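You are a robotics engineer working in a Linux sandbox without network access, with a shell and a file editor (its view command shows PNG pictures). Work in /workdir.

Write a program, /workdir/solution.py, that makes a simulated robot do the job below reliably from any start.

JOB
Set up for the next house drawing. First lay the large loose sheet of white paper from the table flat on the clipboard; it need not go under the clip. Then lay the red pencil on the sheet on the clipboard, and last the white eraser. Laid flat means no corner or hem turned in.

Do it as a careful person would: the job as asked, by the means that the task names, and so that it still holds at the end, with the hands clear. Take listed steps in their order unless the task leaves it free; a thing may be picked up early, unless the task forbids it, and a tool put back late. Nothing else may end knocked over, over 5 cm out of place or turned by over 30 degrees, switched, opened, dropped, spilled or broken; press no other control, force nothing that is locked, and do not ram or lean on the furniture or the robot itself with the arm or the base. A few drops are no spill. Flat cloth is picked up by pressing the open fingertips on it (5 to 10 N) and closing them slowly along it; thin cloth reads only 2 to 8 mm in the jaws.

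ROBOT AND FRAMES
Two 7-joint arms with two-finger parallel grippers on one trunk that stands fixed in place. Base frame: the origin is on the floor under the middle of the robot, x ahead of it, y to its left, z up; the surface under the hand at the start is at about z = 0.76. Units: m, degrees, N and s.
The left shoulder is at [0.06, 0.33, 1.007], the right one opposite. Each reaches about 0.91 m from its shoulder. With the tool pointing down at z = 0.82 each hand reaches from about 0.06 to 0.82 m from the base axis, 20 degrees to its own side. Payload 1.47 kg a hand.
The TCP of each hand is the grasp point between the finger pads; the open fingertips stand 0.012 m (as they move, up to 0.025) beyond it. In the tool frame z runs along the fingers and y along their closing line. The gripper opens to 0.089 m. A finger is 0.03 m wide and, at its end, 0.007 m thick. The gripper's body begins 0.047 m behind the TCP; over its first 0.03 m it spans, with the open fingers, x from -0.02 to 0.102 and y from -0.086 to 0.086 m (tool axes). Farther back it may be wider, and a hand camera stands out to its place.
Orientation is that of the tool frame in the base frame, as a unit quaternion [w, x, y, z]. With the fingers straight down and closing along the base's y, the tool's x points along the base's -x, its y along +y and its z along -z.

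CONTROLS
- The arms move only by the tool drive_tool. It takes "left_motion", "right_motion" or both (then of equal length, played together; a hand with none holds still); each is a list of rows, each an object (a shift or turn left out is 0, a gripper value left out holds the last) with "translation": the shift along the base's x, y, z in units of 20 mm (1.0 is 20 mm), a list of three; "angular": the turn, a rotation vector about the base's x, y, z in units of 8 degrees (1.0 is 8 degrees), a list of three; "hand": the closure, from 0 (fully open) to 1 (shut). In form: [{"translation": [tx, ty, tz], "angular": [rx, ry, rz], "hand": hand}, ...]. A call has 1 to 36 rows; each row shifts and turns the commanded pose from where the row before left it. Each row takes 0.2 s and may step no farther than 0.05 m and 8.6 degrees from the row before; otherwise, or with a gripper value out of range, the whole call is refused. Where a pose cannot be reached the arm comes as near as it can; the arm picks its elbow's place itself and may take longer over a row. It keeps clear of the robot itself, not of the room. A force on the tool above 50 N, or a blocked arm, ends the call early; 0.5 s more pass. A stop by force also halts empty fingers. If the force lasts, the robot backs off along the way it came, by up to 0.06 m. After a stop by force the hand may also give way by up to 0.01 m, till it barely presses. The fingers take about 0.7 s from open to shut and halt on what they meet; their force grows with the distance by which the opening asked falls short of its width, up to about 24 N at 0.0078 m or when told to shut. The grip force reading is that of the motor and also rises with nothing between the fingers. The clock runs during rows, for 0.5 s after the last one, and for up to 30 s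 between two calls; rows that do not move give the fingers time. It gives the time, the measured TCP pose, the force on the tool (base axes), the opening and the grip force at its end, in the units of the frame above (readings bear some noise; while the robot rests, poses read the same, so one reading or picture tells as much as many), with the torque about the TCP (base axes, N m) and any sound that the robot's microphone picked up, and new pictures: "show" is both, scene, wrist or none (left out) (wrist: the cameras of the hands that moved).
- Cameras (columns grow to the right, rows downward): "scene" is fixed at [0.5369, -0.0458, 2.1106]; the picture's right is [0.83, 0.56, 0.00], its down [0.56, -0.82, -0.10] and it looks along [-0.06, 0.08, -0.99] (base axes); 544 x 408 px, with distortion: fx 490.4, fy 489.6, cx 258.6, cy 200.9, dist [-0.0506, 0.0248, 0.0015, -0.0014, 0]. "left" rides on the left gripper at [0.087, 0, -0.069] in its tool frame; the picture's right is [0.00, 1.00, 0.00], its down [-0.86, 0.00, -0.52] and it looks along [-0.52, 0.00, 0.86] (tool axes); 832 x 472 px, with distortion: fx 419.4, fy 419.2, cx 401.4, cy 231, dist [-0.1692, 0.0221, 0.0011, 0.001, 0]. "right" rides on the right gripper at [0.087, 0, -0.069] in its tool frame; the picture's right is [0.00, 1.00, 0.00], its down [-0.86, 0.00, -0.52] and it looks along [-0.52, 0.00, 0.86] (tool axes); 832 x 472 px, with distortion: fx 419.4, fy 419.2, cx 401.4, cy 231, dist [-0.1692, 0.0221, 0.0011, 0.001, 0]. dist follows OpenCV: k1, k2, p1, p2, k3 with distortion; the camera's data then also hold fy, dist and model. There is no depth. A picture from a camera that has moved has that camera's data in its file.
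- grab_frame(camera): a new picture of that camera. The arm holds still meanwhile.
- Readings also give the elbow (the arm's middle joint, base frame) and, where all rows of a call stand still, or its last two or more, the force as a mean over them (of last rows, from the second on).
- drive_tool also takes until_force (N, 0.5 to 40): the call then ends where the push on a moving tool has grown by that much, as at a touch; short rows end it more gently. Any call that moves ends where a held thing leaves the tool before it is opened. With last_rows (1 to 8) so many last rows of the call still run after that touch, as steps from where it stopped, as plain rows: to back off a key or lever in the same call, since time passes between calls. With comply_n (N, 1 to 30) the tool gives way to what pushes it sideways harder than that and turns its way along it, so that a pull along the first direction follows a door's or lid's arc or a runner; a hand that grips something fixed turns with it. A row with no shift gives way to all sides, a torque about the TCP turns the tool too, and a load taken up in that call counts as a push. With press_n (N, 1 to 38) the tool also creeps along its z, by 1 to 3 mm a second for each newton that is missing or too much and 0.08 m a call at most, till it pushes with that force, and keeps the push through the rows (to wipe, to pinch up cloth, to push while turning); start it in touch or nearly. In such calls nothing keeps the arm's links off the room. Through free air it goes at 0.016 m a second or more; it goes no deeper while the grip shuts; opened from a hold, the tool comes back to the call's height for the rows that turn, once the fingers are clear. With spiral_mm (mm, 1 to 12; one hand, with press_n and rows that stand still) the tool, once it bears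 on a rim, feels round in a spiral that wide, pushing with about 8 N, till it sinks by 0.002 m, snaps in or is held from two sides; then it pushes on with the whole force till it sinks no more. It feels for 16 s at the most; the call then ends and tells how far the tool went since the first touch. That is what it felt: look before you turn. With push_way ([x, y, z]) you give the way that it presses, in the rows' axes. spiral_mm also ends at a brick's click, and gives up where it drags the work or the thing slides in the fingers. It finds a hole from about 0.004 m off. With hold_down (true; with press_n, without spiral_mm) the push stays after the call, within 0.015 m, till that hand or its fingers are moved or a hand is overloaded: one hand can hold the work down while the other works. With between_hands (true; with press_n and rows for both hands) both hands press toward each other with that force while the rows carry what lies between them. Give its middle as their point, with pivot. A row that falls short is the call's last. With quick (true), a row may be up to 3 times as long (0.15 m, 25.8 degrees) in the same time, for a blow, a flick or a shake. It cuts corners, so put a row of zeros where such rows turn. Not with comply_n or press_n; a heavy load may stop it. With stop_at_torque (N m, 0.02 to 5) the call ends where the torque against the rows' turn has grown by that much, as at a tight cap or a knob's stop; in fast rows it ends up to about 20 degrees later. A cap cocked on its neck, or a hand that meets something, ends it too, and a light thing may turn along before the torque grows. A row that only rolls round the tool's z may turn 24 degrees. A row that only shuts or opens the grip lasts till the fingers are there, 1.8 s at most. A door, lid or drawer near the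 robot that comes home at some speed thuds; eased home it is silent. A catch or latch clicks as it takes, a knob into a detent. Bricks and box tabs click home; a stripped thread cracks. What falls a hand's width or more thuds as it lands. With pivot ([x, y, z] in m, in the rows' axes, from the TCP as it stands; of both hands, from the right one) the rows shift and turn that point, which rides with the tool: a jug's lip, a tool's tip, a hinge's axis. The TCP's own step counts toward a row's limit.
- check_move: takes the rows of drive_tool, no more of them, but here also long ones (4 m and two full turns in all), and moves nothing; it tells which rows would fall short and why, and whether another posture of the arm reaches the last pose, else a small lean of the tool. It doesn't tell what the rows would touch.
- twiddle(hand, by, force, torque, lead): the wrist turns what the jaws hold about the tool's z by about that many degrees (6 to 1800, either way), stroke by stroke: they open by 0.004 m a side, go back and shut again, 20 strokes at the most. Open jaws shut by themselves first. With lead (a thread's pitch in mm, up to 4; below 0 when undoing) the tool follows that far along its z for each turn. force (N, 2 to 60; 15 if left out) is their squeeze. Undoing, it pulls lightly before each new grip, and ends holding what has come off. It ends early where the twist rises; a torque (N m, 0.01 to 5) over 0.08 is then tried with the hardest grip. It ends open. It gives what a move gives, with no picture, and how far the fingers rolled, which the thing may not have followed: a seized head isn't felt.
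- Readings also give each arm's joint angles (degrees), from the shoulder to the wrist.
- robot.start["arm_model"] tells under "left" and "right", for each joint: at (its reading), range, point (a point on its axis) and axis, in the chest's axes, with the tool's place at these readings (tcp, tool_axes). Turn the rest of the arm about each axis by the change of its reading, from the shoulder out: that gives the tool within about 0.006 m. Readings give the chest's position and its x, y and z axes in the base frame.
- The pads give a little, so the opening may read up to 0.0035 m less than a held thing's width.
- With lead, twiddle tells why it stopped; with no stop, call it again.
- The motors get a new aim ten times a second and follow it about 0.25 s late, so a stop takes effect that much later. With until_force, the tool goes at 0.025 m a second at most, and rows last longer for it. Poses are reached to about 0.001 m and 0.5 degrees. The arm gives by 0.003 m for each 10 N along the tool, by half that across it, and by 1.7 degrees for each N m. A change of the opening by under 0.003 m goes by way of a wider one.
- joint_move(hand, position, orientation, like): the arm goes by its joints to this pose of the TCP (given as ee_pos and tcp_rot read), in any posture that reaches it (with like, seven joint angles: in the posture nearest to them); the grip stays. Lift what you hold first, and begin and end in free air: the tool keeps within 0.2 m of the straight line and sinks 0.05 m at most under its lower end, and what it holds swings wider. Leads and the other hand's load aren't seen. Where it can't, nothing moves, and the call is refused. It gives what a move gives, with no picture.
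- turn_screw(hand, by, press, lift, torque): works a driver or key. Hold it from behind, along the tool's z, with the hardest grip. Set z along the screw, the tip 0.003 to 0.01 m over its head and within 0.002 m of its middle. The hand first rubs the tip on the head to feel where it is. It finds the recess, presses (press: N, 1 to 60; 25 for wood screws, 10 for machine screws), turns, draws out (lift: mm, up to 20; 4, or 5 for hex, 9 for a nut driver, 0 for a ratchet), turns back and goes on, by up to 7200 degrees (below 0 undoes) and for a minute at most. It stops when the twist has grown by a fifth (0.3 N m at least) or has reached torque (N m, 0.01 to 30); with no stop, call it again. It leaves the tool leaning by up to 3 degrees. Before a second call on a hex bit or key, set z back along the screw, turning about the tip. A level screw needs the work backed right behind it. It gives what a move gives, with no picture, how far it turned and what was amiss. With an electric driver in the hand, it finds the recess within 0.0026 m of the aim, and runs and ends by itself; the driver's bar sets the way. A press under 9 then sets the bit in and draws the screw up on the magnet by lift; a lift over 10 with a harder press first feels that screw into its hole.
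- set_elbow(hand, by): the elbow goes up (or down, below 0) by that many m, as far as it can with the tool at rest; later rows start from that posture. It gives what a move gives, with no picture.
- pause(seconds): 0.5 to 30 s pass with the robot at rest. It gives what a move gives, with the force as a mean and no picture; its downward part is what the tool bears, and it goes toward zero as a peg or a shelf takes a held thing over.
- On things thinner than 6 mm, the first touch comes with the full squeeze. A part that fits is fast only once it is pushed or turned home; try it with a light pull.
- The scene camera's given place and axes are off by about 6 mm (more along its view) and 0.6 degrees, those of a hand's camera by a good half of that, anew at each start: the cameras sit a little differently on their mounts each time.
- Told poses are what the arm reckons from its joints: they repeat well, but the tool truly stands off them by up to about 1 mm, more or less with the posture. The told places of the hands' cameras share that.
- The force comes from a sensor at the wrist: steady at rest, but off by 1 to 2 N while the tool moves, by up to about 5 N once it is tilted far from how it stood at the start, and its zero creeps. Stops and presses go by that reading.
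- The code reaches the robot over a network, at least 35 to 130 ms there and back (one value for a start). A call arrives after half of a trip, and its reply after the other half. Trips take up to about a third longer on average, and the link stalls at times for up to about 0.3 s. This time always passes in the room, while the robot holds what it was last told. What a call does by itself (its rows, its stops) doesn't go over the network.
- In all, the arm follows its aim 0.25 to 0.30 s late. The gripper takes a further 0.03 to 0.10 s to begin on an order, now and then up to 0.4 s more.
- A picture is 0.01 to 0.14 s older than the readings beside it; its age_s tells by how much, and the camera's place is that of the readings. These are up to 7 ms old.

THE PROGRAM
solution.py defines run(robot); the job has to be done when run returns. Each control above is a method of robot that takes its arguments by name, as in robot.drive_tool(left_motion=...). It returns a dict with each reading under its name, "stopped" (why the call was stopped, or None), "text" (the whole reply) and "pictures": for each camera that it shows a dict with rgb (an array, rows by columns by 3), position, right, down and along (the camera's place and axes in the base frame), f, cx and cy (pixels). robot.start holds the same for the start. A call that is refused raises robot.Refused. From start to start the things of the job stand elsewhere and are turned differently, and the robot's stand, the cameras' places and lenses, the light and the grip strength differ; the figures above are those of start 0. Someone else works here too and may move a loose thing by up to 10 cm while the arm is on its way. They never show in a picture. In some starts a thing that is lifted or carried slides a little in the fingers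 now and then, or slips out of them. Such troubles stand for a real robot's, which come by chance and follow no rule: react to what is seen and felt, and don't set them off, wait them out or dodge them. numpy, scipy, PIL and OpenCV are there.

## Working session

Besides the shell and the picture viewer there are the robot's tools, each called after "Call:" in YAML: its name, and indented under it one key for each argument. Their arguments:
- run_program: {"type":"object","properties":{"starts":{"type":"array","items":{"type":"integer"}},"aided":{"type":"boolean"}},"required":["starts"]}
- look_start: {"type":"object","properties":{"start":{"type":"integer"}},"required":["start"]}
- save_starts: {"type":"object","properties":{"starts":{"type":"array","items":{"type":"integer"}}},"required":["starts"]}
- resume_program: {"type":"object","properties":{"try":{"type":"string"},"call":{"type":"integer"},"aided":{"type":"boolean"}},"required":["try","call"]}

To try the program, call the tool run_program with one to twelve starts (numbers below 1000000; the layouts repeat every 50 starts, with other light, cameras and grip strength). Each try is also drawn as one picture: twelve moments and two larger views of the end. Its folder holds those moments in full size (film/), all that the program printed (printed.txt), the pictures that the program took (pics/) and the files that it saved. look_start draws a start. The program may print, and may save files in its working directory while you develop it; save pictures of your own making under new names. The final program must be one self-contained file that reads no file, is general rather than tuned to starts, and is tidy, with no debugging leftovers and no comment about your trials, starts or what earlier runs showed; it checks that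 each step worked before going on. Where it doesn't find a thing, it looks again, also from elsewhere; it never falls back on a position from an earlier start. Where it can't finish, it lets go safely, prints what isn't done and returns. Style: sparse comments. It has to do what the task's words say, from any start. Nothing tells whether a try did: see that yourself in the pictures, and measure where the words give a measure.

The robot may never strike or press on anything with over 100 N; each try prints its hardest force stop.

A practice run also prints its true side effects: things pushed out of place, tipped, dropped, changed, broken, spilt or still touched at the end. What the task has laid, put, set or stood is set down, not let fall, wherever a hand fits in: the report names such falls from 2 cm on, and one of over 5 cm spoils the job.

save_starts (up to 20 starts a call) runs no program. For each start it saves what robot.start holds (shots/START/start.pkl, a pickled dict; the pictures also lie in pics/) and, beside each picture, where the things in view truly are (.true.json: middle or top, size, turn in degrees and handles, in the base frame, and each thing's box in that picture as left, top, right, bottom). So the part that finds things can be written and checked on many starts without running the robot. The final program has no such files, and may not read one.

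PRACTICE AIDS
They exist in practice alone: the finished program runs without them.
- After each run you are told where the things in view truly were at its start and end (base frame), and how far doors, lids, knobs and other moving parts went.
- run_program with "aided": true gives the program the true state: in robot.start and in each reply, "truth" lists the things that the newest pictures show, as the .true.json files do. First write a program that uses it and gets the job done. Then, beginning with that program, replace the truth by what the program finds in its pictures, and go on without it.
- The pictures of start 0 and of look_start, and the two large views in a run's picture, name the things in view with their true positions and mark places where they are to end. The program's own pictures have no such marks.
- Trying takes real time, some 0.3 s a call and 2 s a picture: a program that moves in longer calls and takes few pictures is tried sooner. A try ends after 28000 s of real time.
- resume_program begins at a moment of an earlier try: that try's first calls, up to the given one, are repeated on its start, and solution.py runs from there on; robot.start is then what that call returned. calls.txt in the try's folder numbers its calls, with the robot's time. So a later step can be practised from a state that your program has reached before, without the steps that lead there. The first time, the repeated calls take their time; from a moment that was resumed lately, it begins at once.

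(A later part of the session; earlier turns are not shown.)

View /workdir/v/s47a.png

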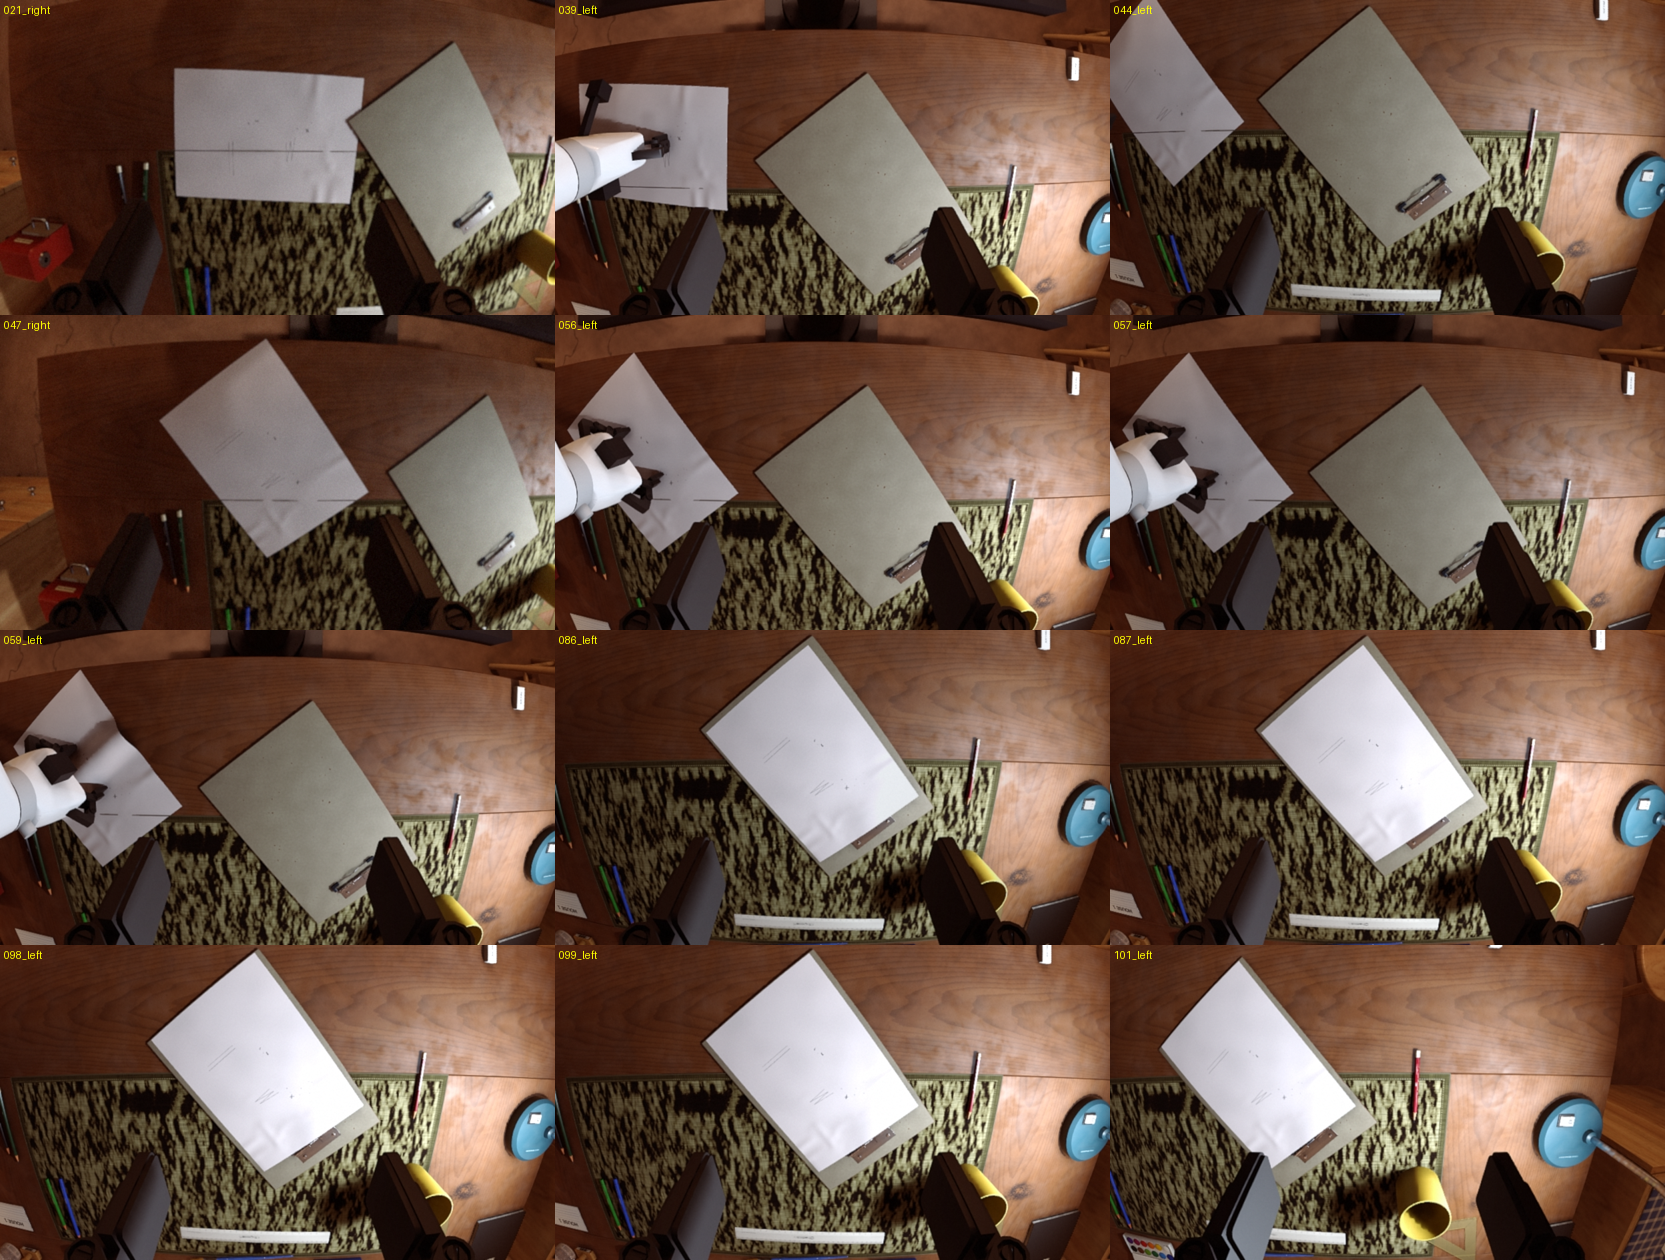

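View /workdir/runs/052_start47/pics/198_left.png

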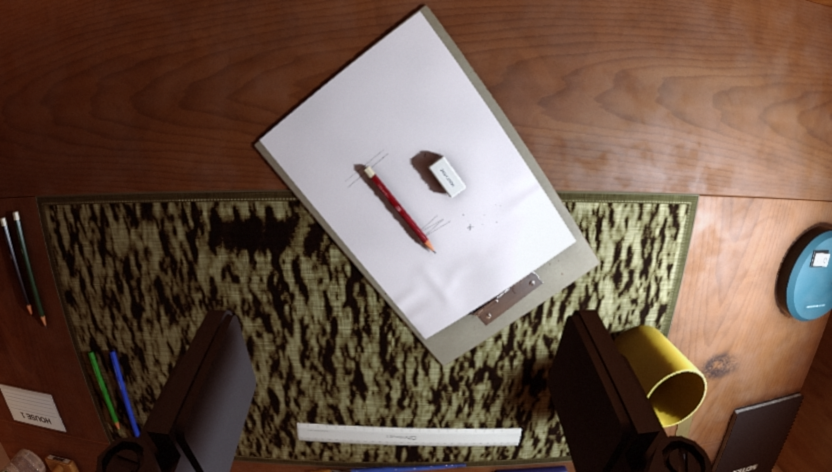

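```bash
cd /workdir && python3 - <<'E'
from PIL import Image, ImageDraw
fs=['000_right','002_right','005_right','106_left','118_left','119_left','123_left','138_left','140_left','145_left','149_left','165_left']
W,H=555,315
im=Image.new('RGB',(W*3,H*4))
for i,f in enumerate(fs):
    a=Image.open(f'runs/052_start47/pics/{f}.png').convert('RGB').resize((W,H))
    ImageDraw.Draw(a).text((4,4),f,fill=(255,255,0))
    im.paste(a,((i%3)*W,(i//3)*H))
im.save('v/s47b.png')
E
```

```text
(no output)
```

View /workdir/v/s47b.png

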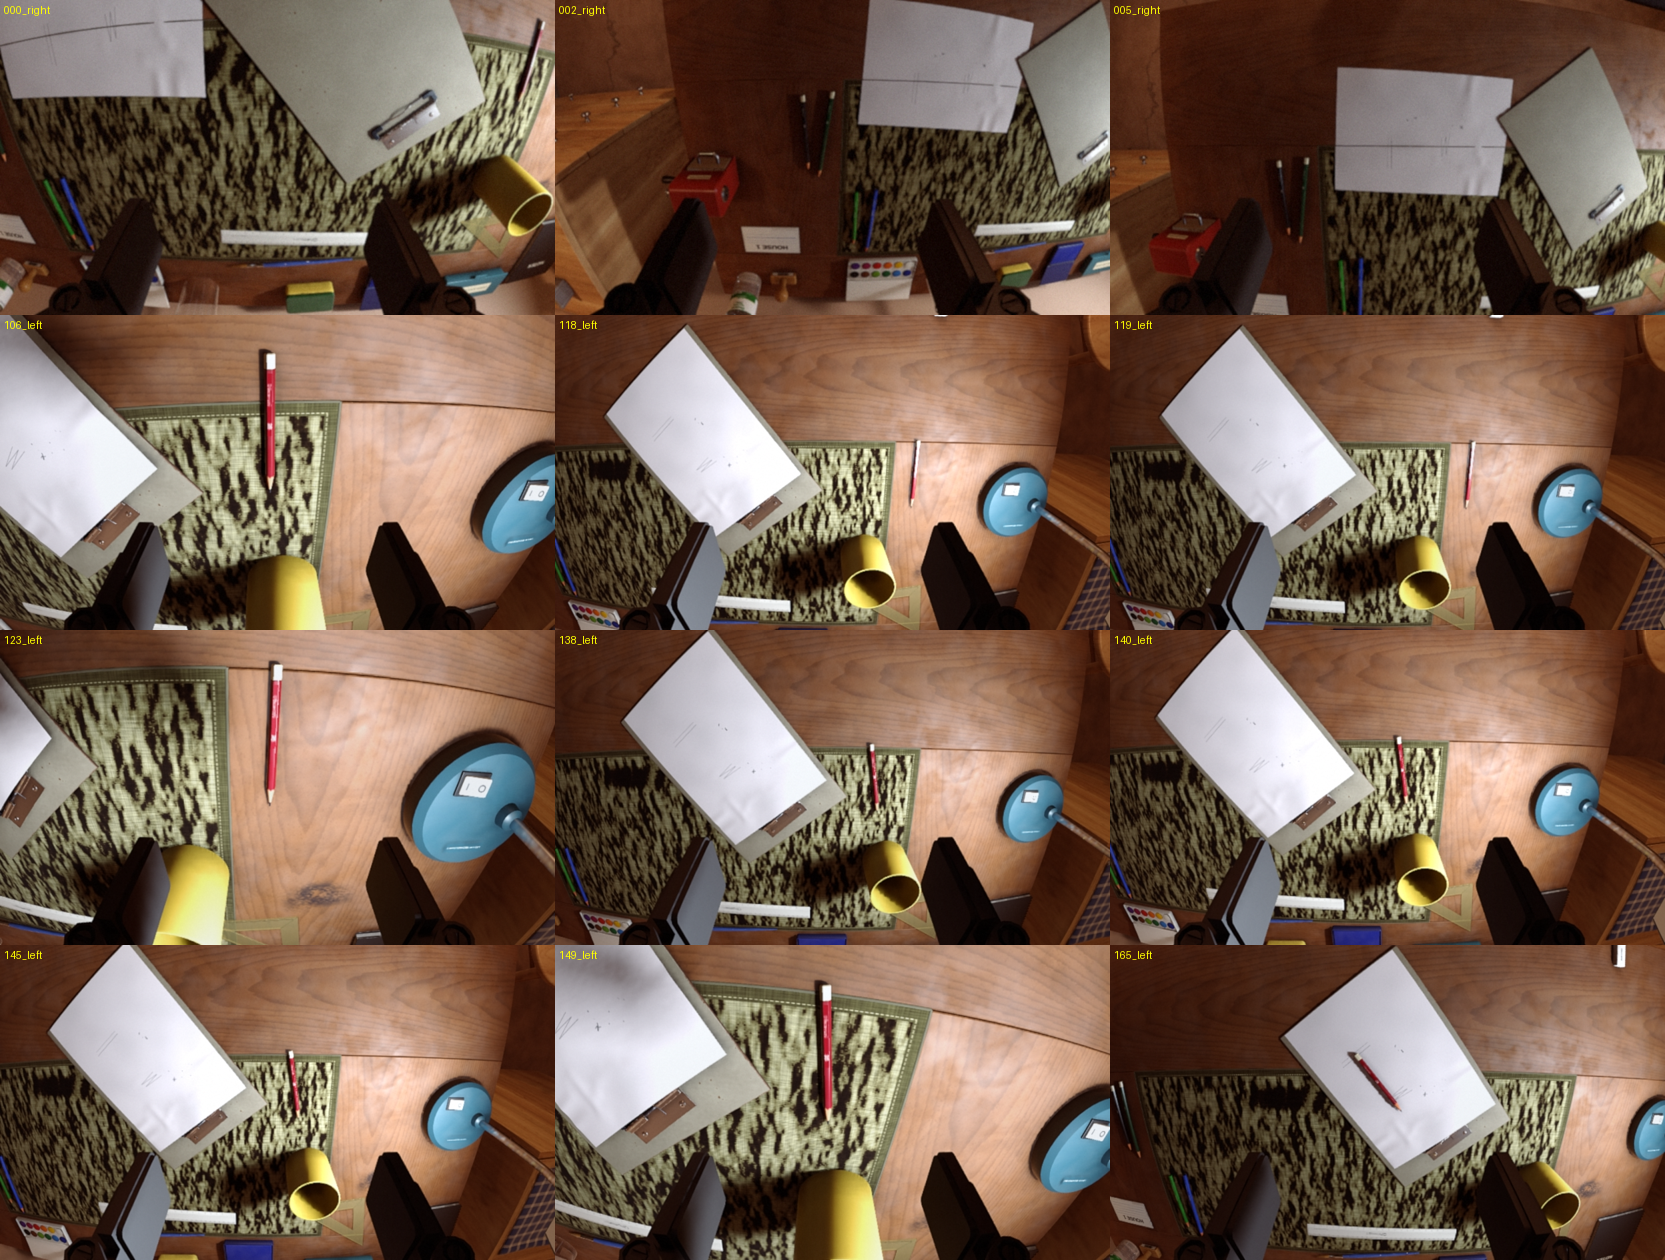

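```bash
cd /workdir && sed -n 1,420p solution.py
```

```text
"""Lay the sheet flat on the clipboard, then the red pencil and the eraser on it.

Pinching would crease the paper, so the right hand only bows it into a low arch,
and the left hand slips a finger under the arch and carries the sheet by its edge.
"""
from contextlib import suppress
from dataclasses import dataclass, replace
from functools import cached_property
from itertools import product

import cv2
import numpy as np
from scipy.ndimage import map_coordinates, maximum_filter, maximum_filter1d, uniform_filter
from scipy.spatial.transform import Rotation

DESK_Z = 0.76
SHEET_SIZE = (0.297, 0.210)
BOARD_SIZE = (0.348, 0.232)
BOARD_THICKNESS = 0.003
CLIP_SIZE, CLIP_FROM_MIDDLE = (0.05, 0.11), 0.131
PENCIL_SIZE = (0.122, 0.008)
ERASER_SIZE = (0.042, 0.020)
POT_RADIUS, POT_HEIGHT = 0.041, 0.10
LAMP_RADIUS = 0.07

LEFT_SHOULDER = np.array([0.06, 0.33])
PLAIN_POSTURE = [50, -20, -20, 120, -8, 80, -150]
ACROSS_POSTURE = [-20, 30, 80, 80, -15, 105, -120]  # lets the left shoulder swing far to the right
FULL_GAP, EMPTY_GAP = 0.089, 0.0005
FINGER_WIDTH, FINGER_THICKNESS = 0.03, 0.007
FINGERTIP = 0.0255  # beyond the TCP, with the fingers nearly shut
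CAMERA_IN_TOOL = np.array([0.087, 0.0, -0.069])
CAMERA_PITCH = 31.0


class Unfinished(Exception):
    """A step of the job cannot be done."""


# ---------------------------------------------------------------- geometry

def heading(angle):
    return np.array([np.cos(np.radians(angle)), np.sin(np.radians(angle))])


def wrap(angle, period):
    return (angle + period / 2) % period - period / 2


def at_height(point, height):
    return np.array([point[0], point[1], DESK_Z + height])


@dataclass
class Shape:
    """A rectangle on the desk, grown all round by a radius."""
    centre: np.ndarray
    angle: float = 0.0
    size: tuple = (0.0, 0.0)
    radius: float = 0.0
    score: float = 0.0

    @property
    def axes(self):
        return np.array([heading(self.angle), heading(self.angle + 90)])

    def world(self, points):
        return self.centre + np.asarray(points) @ self.axes

    def local(self, points):
        return (np.asarray(points) - self.centre) @ self.axes.T

    def distance(self, points):
        beyond = np.abs(self.local(points)) - np.array(self.size) / 2
        outside = np.linalg.norm(np.maximum(beyond, 0), axis=-1)
        return outside + np.minimum(beyond.max(axis=-1), 0) - self.radius

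    def corners(self):
        return self.world(np.array([[1, 1], [-1, 1], [-1, -1], [1, -1]]) * self.size / 2)

    def outline(self):
        if self.radius:
            return self.centre + self.radius * heading(np.arange(0, 360, 10)).T
        ends = self.corners()
        return np.vstack([np.linspace(a, b, 20) for a, b in zip(ends, np.roll(ends, 1, 0))])

    def clearance(self, others):
        return min((min(self.distance(other.outline()).min(), other.distance(self.centre))
                    for other in others), default=1.0)

    def toward(self, goal, share):
        return replace(self, centre=self.centre + share * (goal.centre - self.centre),
                       angle=self.angle + share * (goal.angle - self.angle))


def misfit(shape, other):
    """Shift and turn between two places of a thing."""
    return np.linalg.norm(shape.centre - other.centre), abs(wrap(shape.angle - other.angle, 180))


WORK_AREA = Shape(np.array([0.5, 0.0]), 0.0, (0.76, 1.4))


# ---------------------------------------------------------------- seeing

def best(shapes):
    return max(filter(None, shapes), key=lambda shape: shape.score, default=None)


def both_ways(seen):
    """How well a rectangle's seen sides fix it in its worse direction."""
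    return min(seen[::2].max(), seen[1::2].max())


def patch(first, last, half_width):
    """Points 1 mm apart over a stretch of a shape's long axis."""
    return np.stack(np.meshgrid(np.arange(first, last, 0.001),
                                np.arange(-half_width, half_width + 1e-4, 0.001)), -1)


def box(image, rows, columns):
    return cv2.blur(image, (max(round(columns), 1) | 1, max(round(rows), 1) | 1),
                    borderType=cv2.BORDER_CONSTANT)


def edge_support(top, size, span, contrast):
    """For a pale rectangle at each cell: the share of its edge that falls off outward."""
    total = 0
    for axis in (0, 1):
        rise = np.roll(top, -span, axis) - np.roll(top, span, axis)
        rise = np.nan_to_num(np.clip(rise / contrast, -1, 1))
        lines = box(rise, 1, size[1]) if axis == 0 else box(rise, size[0], 1)
        half = round(size[axis] / 2)
        total += size[1 - axis] * (np.roll(lines, half, axis) - np.roll(lines, -half, axis))
    return total / (2 * sum(size))


def spread(top, size):
    """The standard deviation of what can be seen in a rectangle at each cell."""
    seen = np.maximum(box(np.isfinite(top).astype(np.float32), *size), 1e-3)
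    mean, square = (box(np.nan_to_num(top) ** power, *size) / seen for power in (1, 2))
    return np.sqrt(np.abs(square - mean ** 2))


class View:
    """A picture from a hand with open fingers, and the things that it shows on the desk."""

    def __init__(self, picture):
        self.camera = picture
        self.eye = np.array(picture["position"], float)
        along = np.array(picture["along"], float)
        self.range = (self.eye[2] - DESK_Z) / -along[2]
        self.middle = (self.eye + self.range * along)[:2]
        smooth = cv2.GaussianBlur(picture["rgb"].astype(np.float32), (0, 0), 0.7)
        self.red, self.green, self.blue = np.log(smooth + 20).transpose(2, 0, 1)

    def read(self, image, points, height):
        """The image's values at points over the desk, NaN where they cannot be seen."""
        camera = self.camera
        rays = np.insert(points, 2, DESK_Z + height, axis=-1) - self.eye
        depth = np.maximum(rays @ camera["along"], 1e-6)
        x, y = rays @ camera["right"] / depth, rays @ camera["down"] / depth
        k1, k2, p1, p2, k3 = camera["dist"]
        r = x * x + y * y
        scale = 1 + r * (k1 + r * (k2 + r * k3))
        column = (x * scale + 2 * p1 * x * y + p2 * (r + 2 * x * x)) * camera["f"] + camera["cx"]
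        row = (y * scale + p1 * (r + 2 * y * y) + 2 * p2 * x * y) * camera["fy"] + camera["cy"]
        fingers = (y > 0.13) & (np.abs(x) > 0.32) & (np.abs(x) < 0.46 + 0.8 * y)
        values = map_coordinates(image, [row, column], order=1, cval=np.nan)
        return np.where(fingers | (r > 2.4), np.nan, values).astype(np.float32)

    def grid(self, step):
        ticks = step * np.arange(-round(1.15 * self.range / step), round(1.15 * self.range / step) + 1)
        return self.middle + np.stack(np.meshgrid(ticks, ticks, indexing="ij"), -1)

    def scan(self, image, height, step, turn, rate, size, wanted=None):
        """The best place at each angle, best first; rate scores a map with the length downward."""
        points = self.grid(step)
        top = self.read(image, points, height)
        top[WORK_AREA.distance(points) > 0] = np.nan
        if wanted:
            top[~wanted(points)] = np.nan
        half = len(top) // 2
        found = []
        for angle in np.arange(0, 180, turn):
            matrix = cv2.getRotationMatrix2D((half, half), -float(angle), 1)
            score = rate(cv2.warpAffine(top, matrix, top.shape, borderValue=np.nan))
            cell = np.array(np.unravel_index(score.argmax(), score.shape))
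            centre = Shape(self.middle, angle).world(step * (cell - half))
            found.append(Shape(centre, float(angle), size, score=float(score.max())))
        return sorted(found, key=lambda shape: -shape.score)

    def fit_edges(self, shape, height, contrast, cover=None, slack=0.008):
        """Settle a pale rectangle on its edges.

        Gives it with the shares of each side that were seen as an edge, and that were hidden."""
        size = np.array(shape.size)
        normals = np.array([[1, 0], [0, 1], [-1, 0], [0, -1]], float)[:, None]
        rim = (normals / 2 + np.linspace(-0.44, 0.44, 28)[:, None] * normals[..., ::-1]) * size
        normals = np.broadcast_to(normals, rim.shape)
        lever = rim[..., 0] * normals[..., 1] - rim[..., 1] * normals[..., 0]
        terms = np.dstack([normals, lever, rim * normals])
        zoom = np.ones(2)
        for reach in np.minimum((slack, 0.005, 0.004), size[1] / 4):
            offsets = np.arange(-reach, reach + 0.001, 0.0004)
            points = shape.world(zoom * rim[:, :, None] + offsets[:, None] * normals[:, :, None])
            profile = self.read(self.blue, points, height)
            if cover:
                inside = cover.distance(points) < 0.0015
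                profile = np.where(inside, profile[..., [len(offsets) // 2 - 4]], profile)
                profile[inside[..., len(offsets) // 2 - 4]] = np.nan
            hidden = maximum_filter(np.isnan(profile).any(-1), (1, 3))
            profile = uniform_filter(np.nan_to_num(profile), (1, 3, 3))
            fallen = profile < np.maximum.accumulate(profile, -1) - contrast
            first = offsets[fallen.argmax(-1)]
            slope = np.where(offsets < first[..., None] + 0.002, np.gradient(profile, axis=-1), 0)
            edge = offsets[slope.argmin(-1)]
            level = profile.max(-1)
            weight = seen = fallen[..., -1] & ~hidden & (level > np.median(level) - 0.6)
            for _ in range(6):
                design = np.vstack([(terms * weight[..., None]).reshape(-1, 5),
                                    np.diag([0.1, 0.1, 0.01, *(0.3 * size)])])
                target = np.append(edge * weight, [0, 0, 0, *(0.3 * size * (1 - zoom))])
                change = np.linalg.lstsq(design, target, rcond=None)[0]
                miss = np.abs(edge - terms @ change)
                weight = seen / np.hypot(1, miss / 0.0007)
            shape = replace(shape, centre=shape.world(change[:2]),
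                            angle=shape.angle + np.degrees(change[2]))
            zoom += change[3:]
        seen = (seen & (miss < 0.002)).mean(1) * np.all(size * abs(zoom - 1) < 0.009 + 0.01 * size)
        hidden = hidden.mean(1)
        return replace(shape, score=seen.sum() / (4 - 0.6 * hidden.sum())), seen, hidden

    def edge_offset(self, edge):
        """How far outward of a place on the sheet's edge the paper seems to end."""
        points = patch(-0.025, 0.022, 0.012)
        profile = np.exp(self.read(self.blue, edge.world(points), 0.001))
        if np.isnan(profile).any():
            return np.nan
        return np.median(points[0, np.gradient(profile, axis=1).argmin(1), 0])

    def rectangles(self, size, height, span, cover=None):
        cells = np.array(size) / 0.0025

        def rate(top):
            return edge_support(top, cells, span, 0.15) - 0.7 * spread(top, cells - span - 2)

        bare = cover and (lambda points: cover.distance(points) > 0.001)
        return [self.fit_edges(shape, height, 0.07, cover)
                for shape in self.scan(self.blue, height, 0.0025, 1.5, rate, size, bare)[:4]]

    @cached_property
    def sheet(self):
        return best(shape for shape, seen, _ in self.rectangles(SHEET_SIZE, 0.002, 1)
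                    if shape.score > 0.58 and np.sort(seen)[1] > 0.4)

    @cached_property
    def clipboard(self):
        """Its angle points from the clip to the free end."""
        board = best(shape for shape, seen, hidden
                     in self.rectangles(BOARD_SIZE, BOARD_THICKNESS, 2, self.sheet)
                     if both_ways(seen) > 0.5 and np.sort(seen + hidden)[1] > 0.7 and shape.score > 0.55)
        if not board:
            return None
        detail = []
        for end in (-1, 1):
            points = board.world(end * patch(0.104, 0.158, 0.05))
            top = self.read(self.blue, points, 0.006)
            if self.sheet:
                top[self.sheet.distance(points) < 0.004] = np.nan
            detail.append(np.mean(np.hypot(*np.gradient(top)) > 0.05))
        if max(detail) < 0.03 + 2 * min(detail):
            return replace(board, score=board.score / 2)
        return replace(board, angle=board.angle + 180 * np.argmax(detail))

    def clipboard_near(self, before):
        """Once the sheet covers it, its clip and much of its rim may not show."""
        board = self.clipboard
        if board and (board.score > 0.75 or np.all(np.less(misfit(board, before), (0.13, 25)))):
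            if board.score > 0.55:
                return board
            return replace(board, angle=before.angle + wrap(board.angle - before.angle, 180))
        board, seen, _ = self.fit_edges(before, BOARD_THICKNESS, 0.07, self.sheet)
        return board if both_ways(seen) > 0.5 else None

    @cached_property
    def pencil(self):
        """A narrow strip that is redder than the desk on both sides; deep shade does not count."""
        crimson = (self.red - self.green - np.abs(self.blue - self.green - 0.1)
                   - np.maximum(4.2 - self.red, 0))

        def rate(top):
            strip, ground = (box(np.nan_to_num(top, nan=unseen), 5, 1) for unseen in (0, 1))
            beside = np.max([np.roll(ground, shift, 1) for shift in (-7, -4, 4, 7)], 0)
            ridge = np.clip((strip - np.maximum(beside, 0.08)) / 0.27, 0, 1)
            beyond = box(ridge, 15, 3)
            return box(ridge, 47, 1) - np.maximum(np.roll(beyond, 38, 0), np.roll(beyond, -38, 0))

        shape = self.scan(crimson, 0.005, 0.002, 4, rate, PENCIL_SIZE)[0]
        if shape.score < 0.61:
            return None
        points = patch(-0.075, 0.075, 0.008)
        values = np.nan_to_num(self.read(crimson, shape.world(points), 0.005))
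        peak = values.max(0)
        weights = np.maximum(values - np.maximum(peak / 2, 0.1), 0)
        weights = (weights / (weights.sum(0) + 1e-9) * np.clip(peak - 0.15, 0, 0.1)).ravel() + 1e-9
        points = points.reshape(-1, 2)
        (long, both), (_, wide) = np.cov(points.T, aweights=weights)
        return replace(shape, centre=shape.world(np.average(points, 0, weights)),
                       angle=shape.angle + np.degrees(np.arctan2(2 * both, long - wide)) / 2)

    @cached_property
    def eraser(self):
        colours = np.array([self.red, self.green, self.blue])
        tint = np.ptp(colours, axis=0)
        white = colours.min(0) - tint
        bright = np.percentile(white, 95)
        cells = np.array(ERASER_SIZE) / 0.0016

        def rate(top):
            return edge_support(top, cells, 3, 0.3) - spread(top, cells - 4)

        def off_lamp(points):
            around = self.read(self.green - self.red, points, 0.03)
            return box((around > 0.2).astype(np.float32), 45, 45) < 0.15

        found = []
        for shape in self.scan(np.maximum(white, bright - 0.9), 0.011, 0.0016, 7.5, rate,
                               ERASER_SIZE, off_lamp)[:4]:
            shape = self.fit_edges(shape, 0.011, 0.1)[0]
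            face = shape.world(patch(-0.016, 0.016, 0.005))
            level, hue = (np.median(self.read(image, face, 0.011)) for image in (white, tint))
            around = self.read(white, replace(shape, size=(0.066, 0.044)).outline(), 0)
            if (shape.score > 0.84 and hue < 0.16 and level > bright - 0.4
                    and np.mean(around < level - 0.3) > 0.75):
                found.append(shape)
        return best(found)

    def eraser_on(self, sheet, clip, expected=()):
        """On or beside the sheet, white on white, it shows by a faint outline."""
        cells = np.array(ERASER_SIZE) / 0.001 - 1
        paper = self.read(self.blue, sheet.world(patch(-0.14, 0.14, 0.1)), 0.004)
        if np.isfinite(paper).mean() < 0.2:
            return None
        dimmest = np.nanpercentile(paper, 30) - 0.3

        def rate(top):
            down, across = np.nan_to_num(np.abs(np.gradient(top)))
            sides = []
            for axis, rise, side in ((0, down - across, (1, cells[1] - 2)),
                                     (1, across - down, (cells[0] - 2, 1))):
                lines = box(maximum_filter1d(np.clip(rise / 0.02 - 0.2, 0, 1), 3, axis), *side)
                sides += [np.roll(lines, way * round(cells[axis] / 2), axis) for way in (1, -1)]
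            dark = box(np.nan_to_num(np.clip((dimmest - top) / 0.1, 0, 1), nan=1), *(cells - 4))
            return (sum(sides) + np.min(sides, 0)) / 5 - dark - spread(top, cells - 4)

        def near(points):
            bare = self.pencil.distance(points) > 0.005 if self.pencil else True
            return bare & (sheet.distance(points) < 0.055) & (clip.distance(points) > 0)

        shape = self.scan(self.blue, 0.0145, 0.001, 6, rate, ERASER_SIZE, near)[0]
        least = 0.47 if any(misfit(shape, place)[0] < 0.02 for place in expected) else 0.63
        return shape if shape.score > least else None

    @cached_property
    def clutter(self):
        """Points of the green and blue things about the sheet."""
        if not self.sheet:
            return np.empty((0, 2))
        points = self.grid(0.002)
        cool = self.read(np.maximum(self.green - self.red, self.blue - self.red - 0.22), points, 0.004)
        beside = self.sheet.distance(points)
        mask = (cool > np.nanmedian(cool[beside < 0]) + 0.04) & (beside > 0.004) & (beside < 0.25)
        mask = cv2.morphologyEx(mask.astype(np.uint8), cv2.MORPH_OPEN, np.ones((2, 2)))
        return np.unique(np.round(points[mask > 0] / 0.005), axis=0) * 0.005

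    def disc(self, mask, radius, heights):
        """A round thing that fills the mask's blob at all these heights."""
        mask = cv2.morphologyEx(mask.astype(np.uint8), cv2.MORPH_OPEN, np.ones((3, 3)))
        blobs, _ = cv2.findContours(mask, cv2.RETR_EXTERNAL, cv2.CHAIN_APPROX_SIMPLE)
        points = self.grid(0.004)
        found = []
        for blob in sorted(blobs, key=cv2.contourArea)[-4:]:
            hull = cv2.fillConvexPoly(np.zeros(mask.shape, np.float32), cv2.convexHull(blob), 1)
            inside = points[np.all([self.read(hull, points, height) > 0.5 for height in heights], 0)]
            if len(inside):
                shape = Shape(inside.mean(0), radius=radius)
                common = np.sum(shape.distance(inside) < 0)
                shape.score = common / (len(inside) + np.pi * (radius / 0.004) ** 2 - common)
                found.append(shape)
        return best(shape for shape in found
                    if shape.score > 0.55 and WORK_AREA.distance(shape.centre) < 0)

    @cached_property
    def pot(self):
        yellow = (self.green - self.blue > 0.45) & (self.red - self.green < 0.6)
        return self.disc(yellow, POT_RADIUS, (0, POT_HEIGHT))

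    @cached_property
    def lamp(self):
        turquoise = (self.green - self.red > 0.2) & (self.blue - self.green < 0.3)
        return self.disc(turquoise, LAMP_RADIUS, (0.015,))
# ---------------------------------------------------------------- arms

def tool_rotation(yaw, lean=(0.0, 0.0, 0.0)):
    """Fingers down, turned by yaw, then leant by a level rotation vector (degrees)."""
    return (Rotation.from_rotvec(lean, degrees=True)
            * Rotation.from_euler("z", yaw, degrees=True) * Rotation.from_quat([0, 1, 0, 0]))


class Arm:
    def __init__(self, robot, side):
        self.robot, self.side, self.state = robot, side, robot.start
        self.sign = 1 if side == "left" else -1

    @property
    def position(self):
        return np.array(self.state[self.side + "_ee_pos"], float)

    @property
```

```bash
cd /workdir && sed -n 420,760p solution.py
```

```text
    @property
    def rotation(self):
        return Rotation.from_quat(np.roll(self.state[self.side + "_tcp_rot"], -1))

    @property
    def gap(self):
        return self.state[self.side + "_finger_gap"]

    @property
    def joints(self):
        return self.state[self.side + "_joint angles"]

    @property
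    def height(self):
        return self.position[2] - DESK_Z

    def attitude(self):
        """Yaw and lean, with the yaw counted the way that this wrist is free to turn."""
        _, _, z, w = (self.rotation * tool_rotation(0).inv()).as_quat()
        middle = 90 if self.sign > 0 else -140
        yaw = middle + wrap(2 * np.degrees(np.arctan2(z, w)) - middle, 360)
        return yaw, (self.rotation * tool_rotation(yaw).inv()).as_rotvec(degrees=True)

    def line(self, position, yaw=None, lean=None, step=0.04, turn=7.5, count=1):
        start, (yaw0, lean0) = self.position, self.attitude()
        shift = np.asarray(position) - start
        roll = 0.0 if yaw is None else yaw - yaw0
        tip = np.zeros(3) if lean is None else np.asarray(lean) - lean0
        count = int(np.ceil(max(count, np.linalg.norm(shift) / step,
                                np.hypot(roll, np.linalg.norm(tip)) / turn)))
        return [(start + s * shift, tool_rotation(yaw0 + s * roll, lean0 + s * tip))
                for s in np.arange(1, count + 1) / count]

    def rows(self, poses):
        before = [(self.position, self.rotation)] + poses
        return [{"translation": ((p - p0) / 0.02).tolist(),
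                 "angular": ((r * r0.inv()).as_rotvec(degrees=True) / 8).tolist()}
                for (p0, r0), (p, r) in zip(before, poses)]

    def follow(self, poses, gap=None, **options):
        """Run through the poses, easing the fingers to gap. False if it was stopped."""
        rows = self.rows(poses)
        if gap is not None:
            for row, width in zip(rows, np.linspace(self.gap, gap, len(rows) + 1)[1:]):
                row["hand"] = float(np.clip(1 - width / FULL_GAP, 0, 1))
        for first in range(0, len(rows), 36):
            motion = {self.side + "_motion": rows[first:first + 36]}
            self.state = self.robot.drive_tool(**motion, **options)
            if self.state["stopped"]:
                return False
        return True

    def move(self, position, yaw=None, lean=None, gap=None, step=0.04, count=1, **options):
        return self.follow(self.line(position, yaw, lean, step, count=count), gap, **options)

    def rise(self, height, step=0.03):
        return self.height >= height - 0.005 or self.move(at_height(self.position, height), step=step)

    def reach(self, position, yaw, lean=(0.0, 0.0, 0.0), gap=None, step=0.04):
        """Move through free air and tell whether the tool got there."""
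        for _ in range(2):
            if not self.move(position, yaw, lean, gap, step):
                return False
            twist = (self.rotation * tool_rotation(yaw, lean).inv()).magnitude()
            if np.linalg.norm(self.position - position) < 0.002 and twist < 0.03:
                return True
        return False

    def can_reach(self, poses):
        """Whether the arm could run through these (position, yaw, lean) one after another."""
        path = self.line(*poses[0], step=0.1, turn=30)
        path += [(position, tool_rotation(yaw, lean)) for position, yaw, lean in poses[1:]]
        reply = self.robot.check_move(**{self.side + "_motion": self.rows(path)})
        return "fall short" not in reply["text"]

    def touch(self, depth, force=2.5):
        """Go down by this much at most and tell whether something was felt."""
        return not self.move(self.position - [0, 0, depth], step=0.004, until_force=force)

    def set_down(self, height):
        """Come down to this height and ease off; a touch felt well above it has to be firm."""
        for force, margin in ((1, 0.0035), (1, 0.0035), (1.5, 0.006), (2.5, 0.008), (4, 0.008)):
            if self.height > height + margin:
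                lowest = at_height(self.position, max(height, self.height - 0.05))
                poses = self.line(lowest, step=0.0015) + [(lowest + [0, 0, 0.0015], self.rotation)]
                self.follow(poses, until_force=force, last_rows=1)

    def glide(self, shift, turn=0.0):
        """Slide and turn the fingertips, keeping them pressed down."""
        poses = self.line(self.position + np.append(shift, 0), self.attitude()[0] + turn,
                          step=0.01, turn=6, count=3)
        return self.follow(poses, press_n=4)

    def press(self, point, yaw, force=4, **options):
        """Set the open fingertips on a flat thing."""
        self.rise(0.15)
        return (self.reach(at_height(point, 0.15), yaw, gap=FULL_GAP)
                and self.reach(at_height(point, 0.07), yaw)
                and not self.touch(0.04, 8) and self.touch(0.025)
                and self.move(self.position, count=2, press_n=force, **options))

    def view(self):
        return View(self.robot.grab_frame(camera=self.side)["pictures"][self.side])

    def hover(self, spot, height=0.44):
        """Aim the camera at a spot from above, well clear of the desk's things."""
        eye = at_height([np.clip(spot[0] - 0.08, 0.22, 0.40),
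                         np.clip(spot[1], *((0.0, 0.28) if self.sign > 0 else (-0.46, -0.24)))],
                        height)
        ahead = np.degrees(np.arctan2(spot[0] - eye[0], height)) + 3
        lean = (0.0, np.clip(CAMERA_PITCH - ahead, -10, 25), 0.0)
        rotation = tool_rotation(0, lean)
        place = eye - rotation.apply(CAMERA_IN_TOOL)
        twist = (self.rotation * rotation.inv()).magnitude()
        if np.linalg.norm(place - self.position) > 0.03 or twist > 0.1 or self.gap < FULL_GAP - 0.005:
            self.rise(0.15)
            self.move(place, 0, lean, FULL_GAP)
        if self.joints[0] < -90 or self.joints[3] < 10 or self.joints[6] > 0:
            clear = at_height([0.3, 0.25 * self.sign - 0.07], 0.36)
            self.move(clear)
            self.take_posture(PLAIN_POSTURE, clear, tool_rotation(0))
            self.move(place, 0, lean, FULL_GAP)

    def take_posture(self, joints, position, rotation):
        """The arm swings, so it must be far from anything."""
        with suppress(self.robot.Refused):
            self.state = self.robot.joint_move(hand=self.side, position=position.tolist(), like=joints,
                                               orientation=np.roll(rotation.as_quat(), 1).tolist())


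# ---------------------------------------------------------------- the job

THINGS = ("sheet", "clipboard", "pencil", "eraser", "pot", "lamp")
SURVEY = [(0.60, -0.46), (0.48, -0.32), (0.30, 0.28), (0.60, 0.26), (0.46, 0.03)]

ARCH_FROM_EDGE, ARCH_HEIGHT = 0.10, 0.012
ARCH_SLACKS = (0.008, 0.0115, 0.015)  # the more slack, the likelier a dent
SCOOP_TILT, SCOOP_GAP = 50.0, 0.045
ENTRY_DEPTH, SCOOP_DEPTH = 0.011, 0.017  # pushed in too far, the stiff arch would kink
SCOOP_REACH = 0.75  # from the left shoulder; farther out the elbow would lock straight
DRAG_HEIGHT, RELEASE_HEIGHT = 0.045, 0.014
SHEET_TOLERANCES = ((0.008, 2), (0.012, 4), (0.022, 6))  # shift and turn, eased after each nudge
HOLDS = {"pencil": [(offset, 0) for offset in np.linspace(-0.039, 0.039, 7)],
         "eraser": [(0, 0), (0, 90)]}  # shift along the thing and turn against it
TILTS = (0, -7, 7, -14, 14, -20, 20, -27, 27)
FINGER_ROOM, CARRY_HEIGHT = 0.013, 0.022


def clip_of(board):
    return Shape(board.world([-CLIP_FROM_MIDDLE, 0]), board.angle, CLIP_SIZE)


def sheet_goal(board, sheet):
    """The sheet squarely on the board, its foot just inside the end away from the clip.

    A sheet that already lies in front of the clip stays there, as it would not slide over it."""
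    along = (BOARD_SIZE[0] - SHEET_SIZE[0]) / 2 - 0.004
    before_clip = (SHEET_SIZE[0] + CLIP_SIZE[0]) / 2 - CLIP_FROM_MIDDLE
    if board.distance(sheet.centre) < 0 and board.local(sheet.centre)[0] > before_clip - 0.003:
        along = before_clip + 0.002
    return replace(sheet, centre=board.world([along, 0]),
                   angle=sheet.angle + wrap(board.angle - sheet.angle, 180))


def left_quarter(sheet):
    """Which of the sheet's edges faces the left hand."""
    return round((110 - sheet.angle) / 90)


def edge_of(sheet, quarter, offset):
    """A place along one of the sheet's four edges, facing outward."""
    turned = Shape(sheet.centre, sheet.angle + 90 * quarter)
    return replace(turned, centre=turned.world([SHEET_SIZE[quarter % 2] / 2, offset]))


def stretch(sheet, shifts=0.0):
    """How far the left hand has to reach for the sheet, were it shifted so."""
    edge = edge_of(sheet, left_quarter(sheet), 0)
    return np.linalg.norm(edge.centre + shifts - LEFT_SHOULDER, axis=-1)


def scoop_pose(edge, depth, height, gap=SCOOP_GAP):
    """The tilted hand with its lower fingertip depth under an edge and height over the desk."""
    yaw = edge.angle - 90
    lean = np.append(-SCOOP_TILT * heading(yaw), 0)
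    rotation = tool_rotation(yaw, lean)
    pad = rotation.apply([0, gap / 2, FINGERTIP])
    lowest = rotation.apply([0, gap / 2 + FINGER_THICKNESS, FINGERTIP])
    return at_height(edge.world([-depth, 0]) - pad[:2], height - lowest[2]), yaw, lean


@dataclass
class Grasp:
    """Where the fingertips meet on the desk, and how the hand stands over them.

    It tilts only about its closing line, so that both fingers reach down to the desk."""
    point: np.ndarray
    yaw: float
    tilt: float = 0.0
    width: float = FULL_GAP

    @property
    def gap(self):
        return min(self.width + 2 * FINGER_ROOM, FULL_GAP)

    @property
    def fingers(self):
        return Shape(self.point, self.yaw, (FINGER_WIDTH, self.gap + 2 * FINGER_THICKNESS))

    @property
    def wrist(self):
        return Shape(self.under(0.28), radius=0.065)

    @property
    def outline(self):
        """What the hand and its camera cover up to the pot's height."""
        return [Shape(self.under(0.09), self.yaw, (0.05, 0.125 + self.gap / 2)),
                Shape(self.under(0.09) - 0.055 * heading(self.yaw), self.yaw, (0.11, 0.05))]

    def under(self, length):
        """The point of the desk under the hand's axis, this far up from the fingertips."""
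        return self.point + length * np.sin(np.radians(self.tilt)) * heading(self.yaw)

    def pose(self, height):
        """The hand with the lowest corner of its fingertips at this height."""
        cosine, sine = np.abs(heading(self.tilt))
        height += FINGERTIP * cosine + FINGER_WIDTH / 2 * sine
        lean = np.append(self.tilt * heading(self.yaw + 90), 0)
        return at_height(self.under(FINGERTIP), height), self.yaw, lean

    def resembles(self, other):
        return abs(self.yaw - other.yaw) < 10 and misfit(self.wrist, other.wrist)[0] < 0.02


class Job:
    def __init__(self, robot):
        self.left, self.right = Arm(robot, "left"), Arm(robot, "right")
        self.seen = {}
        self.carried, self.laid = set(), set()
        self.missed = []
        self.clutter = np.empty((0, 2))
        self.sheet_home = None

    # ------------------------------------------------------------ looking

    def look(self, spot, height=0.44):
        arm = self.right if spot[1] < -0.15 else self.left
        if arm is self.left and self.right.position[1] > -0.23:
            self.park_right()
        arm.hover(spot, height)
        return arm.view()

    def park_right(self):
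        self.right.rise(0.15)
        self.right.move(at_height([0.38, min(self.right.position[1], -0.32)], 0.3), 0)

    def watch(self, spot):
        """Put the left hand where it sees a spot from the side and leaves room for the right."""
        self.left.hover([spot[0], max(spot[1] + 0.3, 0)])

    def find(self, view, name):
        if name == "clipboard" and name in self.seen:
            before = self.seen[name]
            board = view.clipboard_near(before)
            unmoved = board and np.all(np.less(misfit(board, before), (0.016, 3)))
            # The bare board gives the better measure.
            return before if unmoved and "sheet" in self.carried else board
        if name == "eraser":
            return view.eraser or view.eraser_on(view.sheet or self.seen["sheet"],
                                                 clip_of(self.seen["clipboard"]), self.known(name))
        return getattr(view, name)

    def survey(self):
        views = [self.look(spot, 0.47) for spot in SURVEY]
        for name in THINGS:
            found = [(shape.score - 0.3 * np.linalg.norm(shape.centre - view.middle), shape)
                     for view in views if (shape := getattr(view, name))]
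            if found:
                self.seen[name] = max(found, key=lambda entry: entry[0])[1]
        self.clutter = np.vstack([view.clutter for view in views[:2]])
        for shape in self.known(*THINGS):
            self.clutter = self.clutter[shape.distance(self.clutter) > 0.012]

    def locate(self, name):
        """Look for a thing where it was last seen, then all over the desk."""
        places = [((x, y), 0.45) for x in (0.42, 0.58, 0.28)
                  for y in ((-0.32, 0.0, 0.28) if name == "sheet" else (0.28, 0.0, -0.32))]
        if name in self.seen:
            last = self.seen[name].centre
            places = [(last, 0.44), (last + [-0.08, -0.1], 0.36)] + places
        for spot, height in places:
            shape = self.find(self.look(spot, height), name)
            if shape and np.linalg.norm(shape.centre - spot) > 0.06:
                shape = self.find(self.look(shape.centre), name) or shape
            if shape:
                self.seen[name] = shape
                return shape
        raise Unfinished(f"the {name} was not found")

    def known(self, *names):
        return [self.seen[name] for name in names if name in self.seen]

    def sheet_is_at(self, place):
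        """Whether the left hand's camera sees the sheet there, past the right hand."""
        shape, seen, _ = self.left.view().fit_edges(place, 0.002, 0.07, slack=0.022)
        shift, turn = misfit(shape, place)
        return both_ways(seen) > 0.2 and shift < 0.024 and turn < 5

    # ------------------------------------------------------------ the sheet

    def plan_turn(self, sheet, goal):
        """A pivot near the sheet's first place and a turn about it that sweeps nothing away."""
        board = self.seen["clipboard"].outline()
        things = np.vstack([self.clutter, board]
                           + [shape.outline() for shape in self.known("pencil", "eraser", "pot")])
        steps = np.arange(-0.1, 0.101, 0.01)
        shifts = np.stack(np.meshgrid(steps, steps), -1).reshape(-1, 1, 2)
        turn = goal.angle - sheet.angle
        plans = []
        for angle in (turn, turn - np.copysign(180, turn)):
            if abs(angle) < 115:
                sweep = [Shape(self.sheet_home, sheet.angle + part, SHEET_SIZE)
                         for part in np.linspace(0, angle, 20)]
                room = np.min([place.distance(things - shifts).min(1) for place in sweep], 0)
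                margin = sweep[-1].distance(board - shifts).min(1)
                cost = (np.linalg.norm(shifts[:, 0], axis=1) + 1e-4 * abs(angle)
                        + 5 * np.maximum(0.015 - room, 0) + 3 * np.maximum(0.035 - margin, 0)
                        + 3 * np.maximum(stretch(sweep[-1], shifts[:, 0]) - SCOOP_REACH, 0))
                plans.append((cost.min(), self.sheet_home + shifts[cost.argmin(), 0], angle))
        return min(plans, key=lambda plan: plan[0])[1:]

    def ready_sheet(self, sheet, goal, trust):
        """Slide the sheet clear of the clipboard and into reach, and turn it square to the board."""
        left, right, board = self.left, self.right, self.seen["clipboard"]
        pivot, turn = self.plan_turn(sheet, goal)
        if "sheet" not in self.carried and board.clearance([sheet]) < 0.004:
            # The sheet's end may lie under the clipboard, which must not come along.
            left.press(board.centre + [0, 0.05], 90 if abs(board.axes[0, 1]) > 0.7 else 20,
                       force=3, hold_down=True)
        else:
            self.watch(sheet.centre)
```

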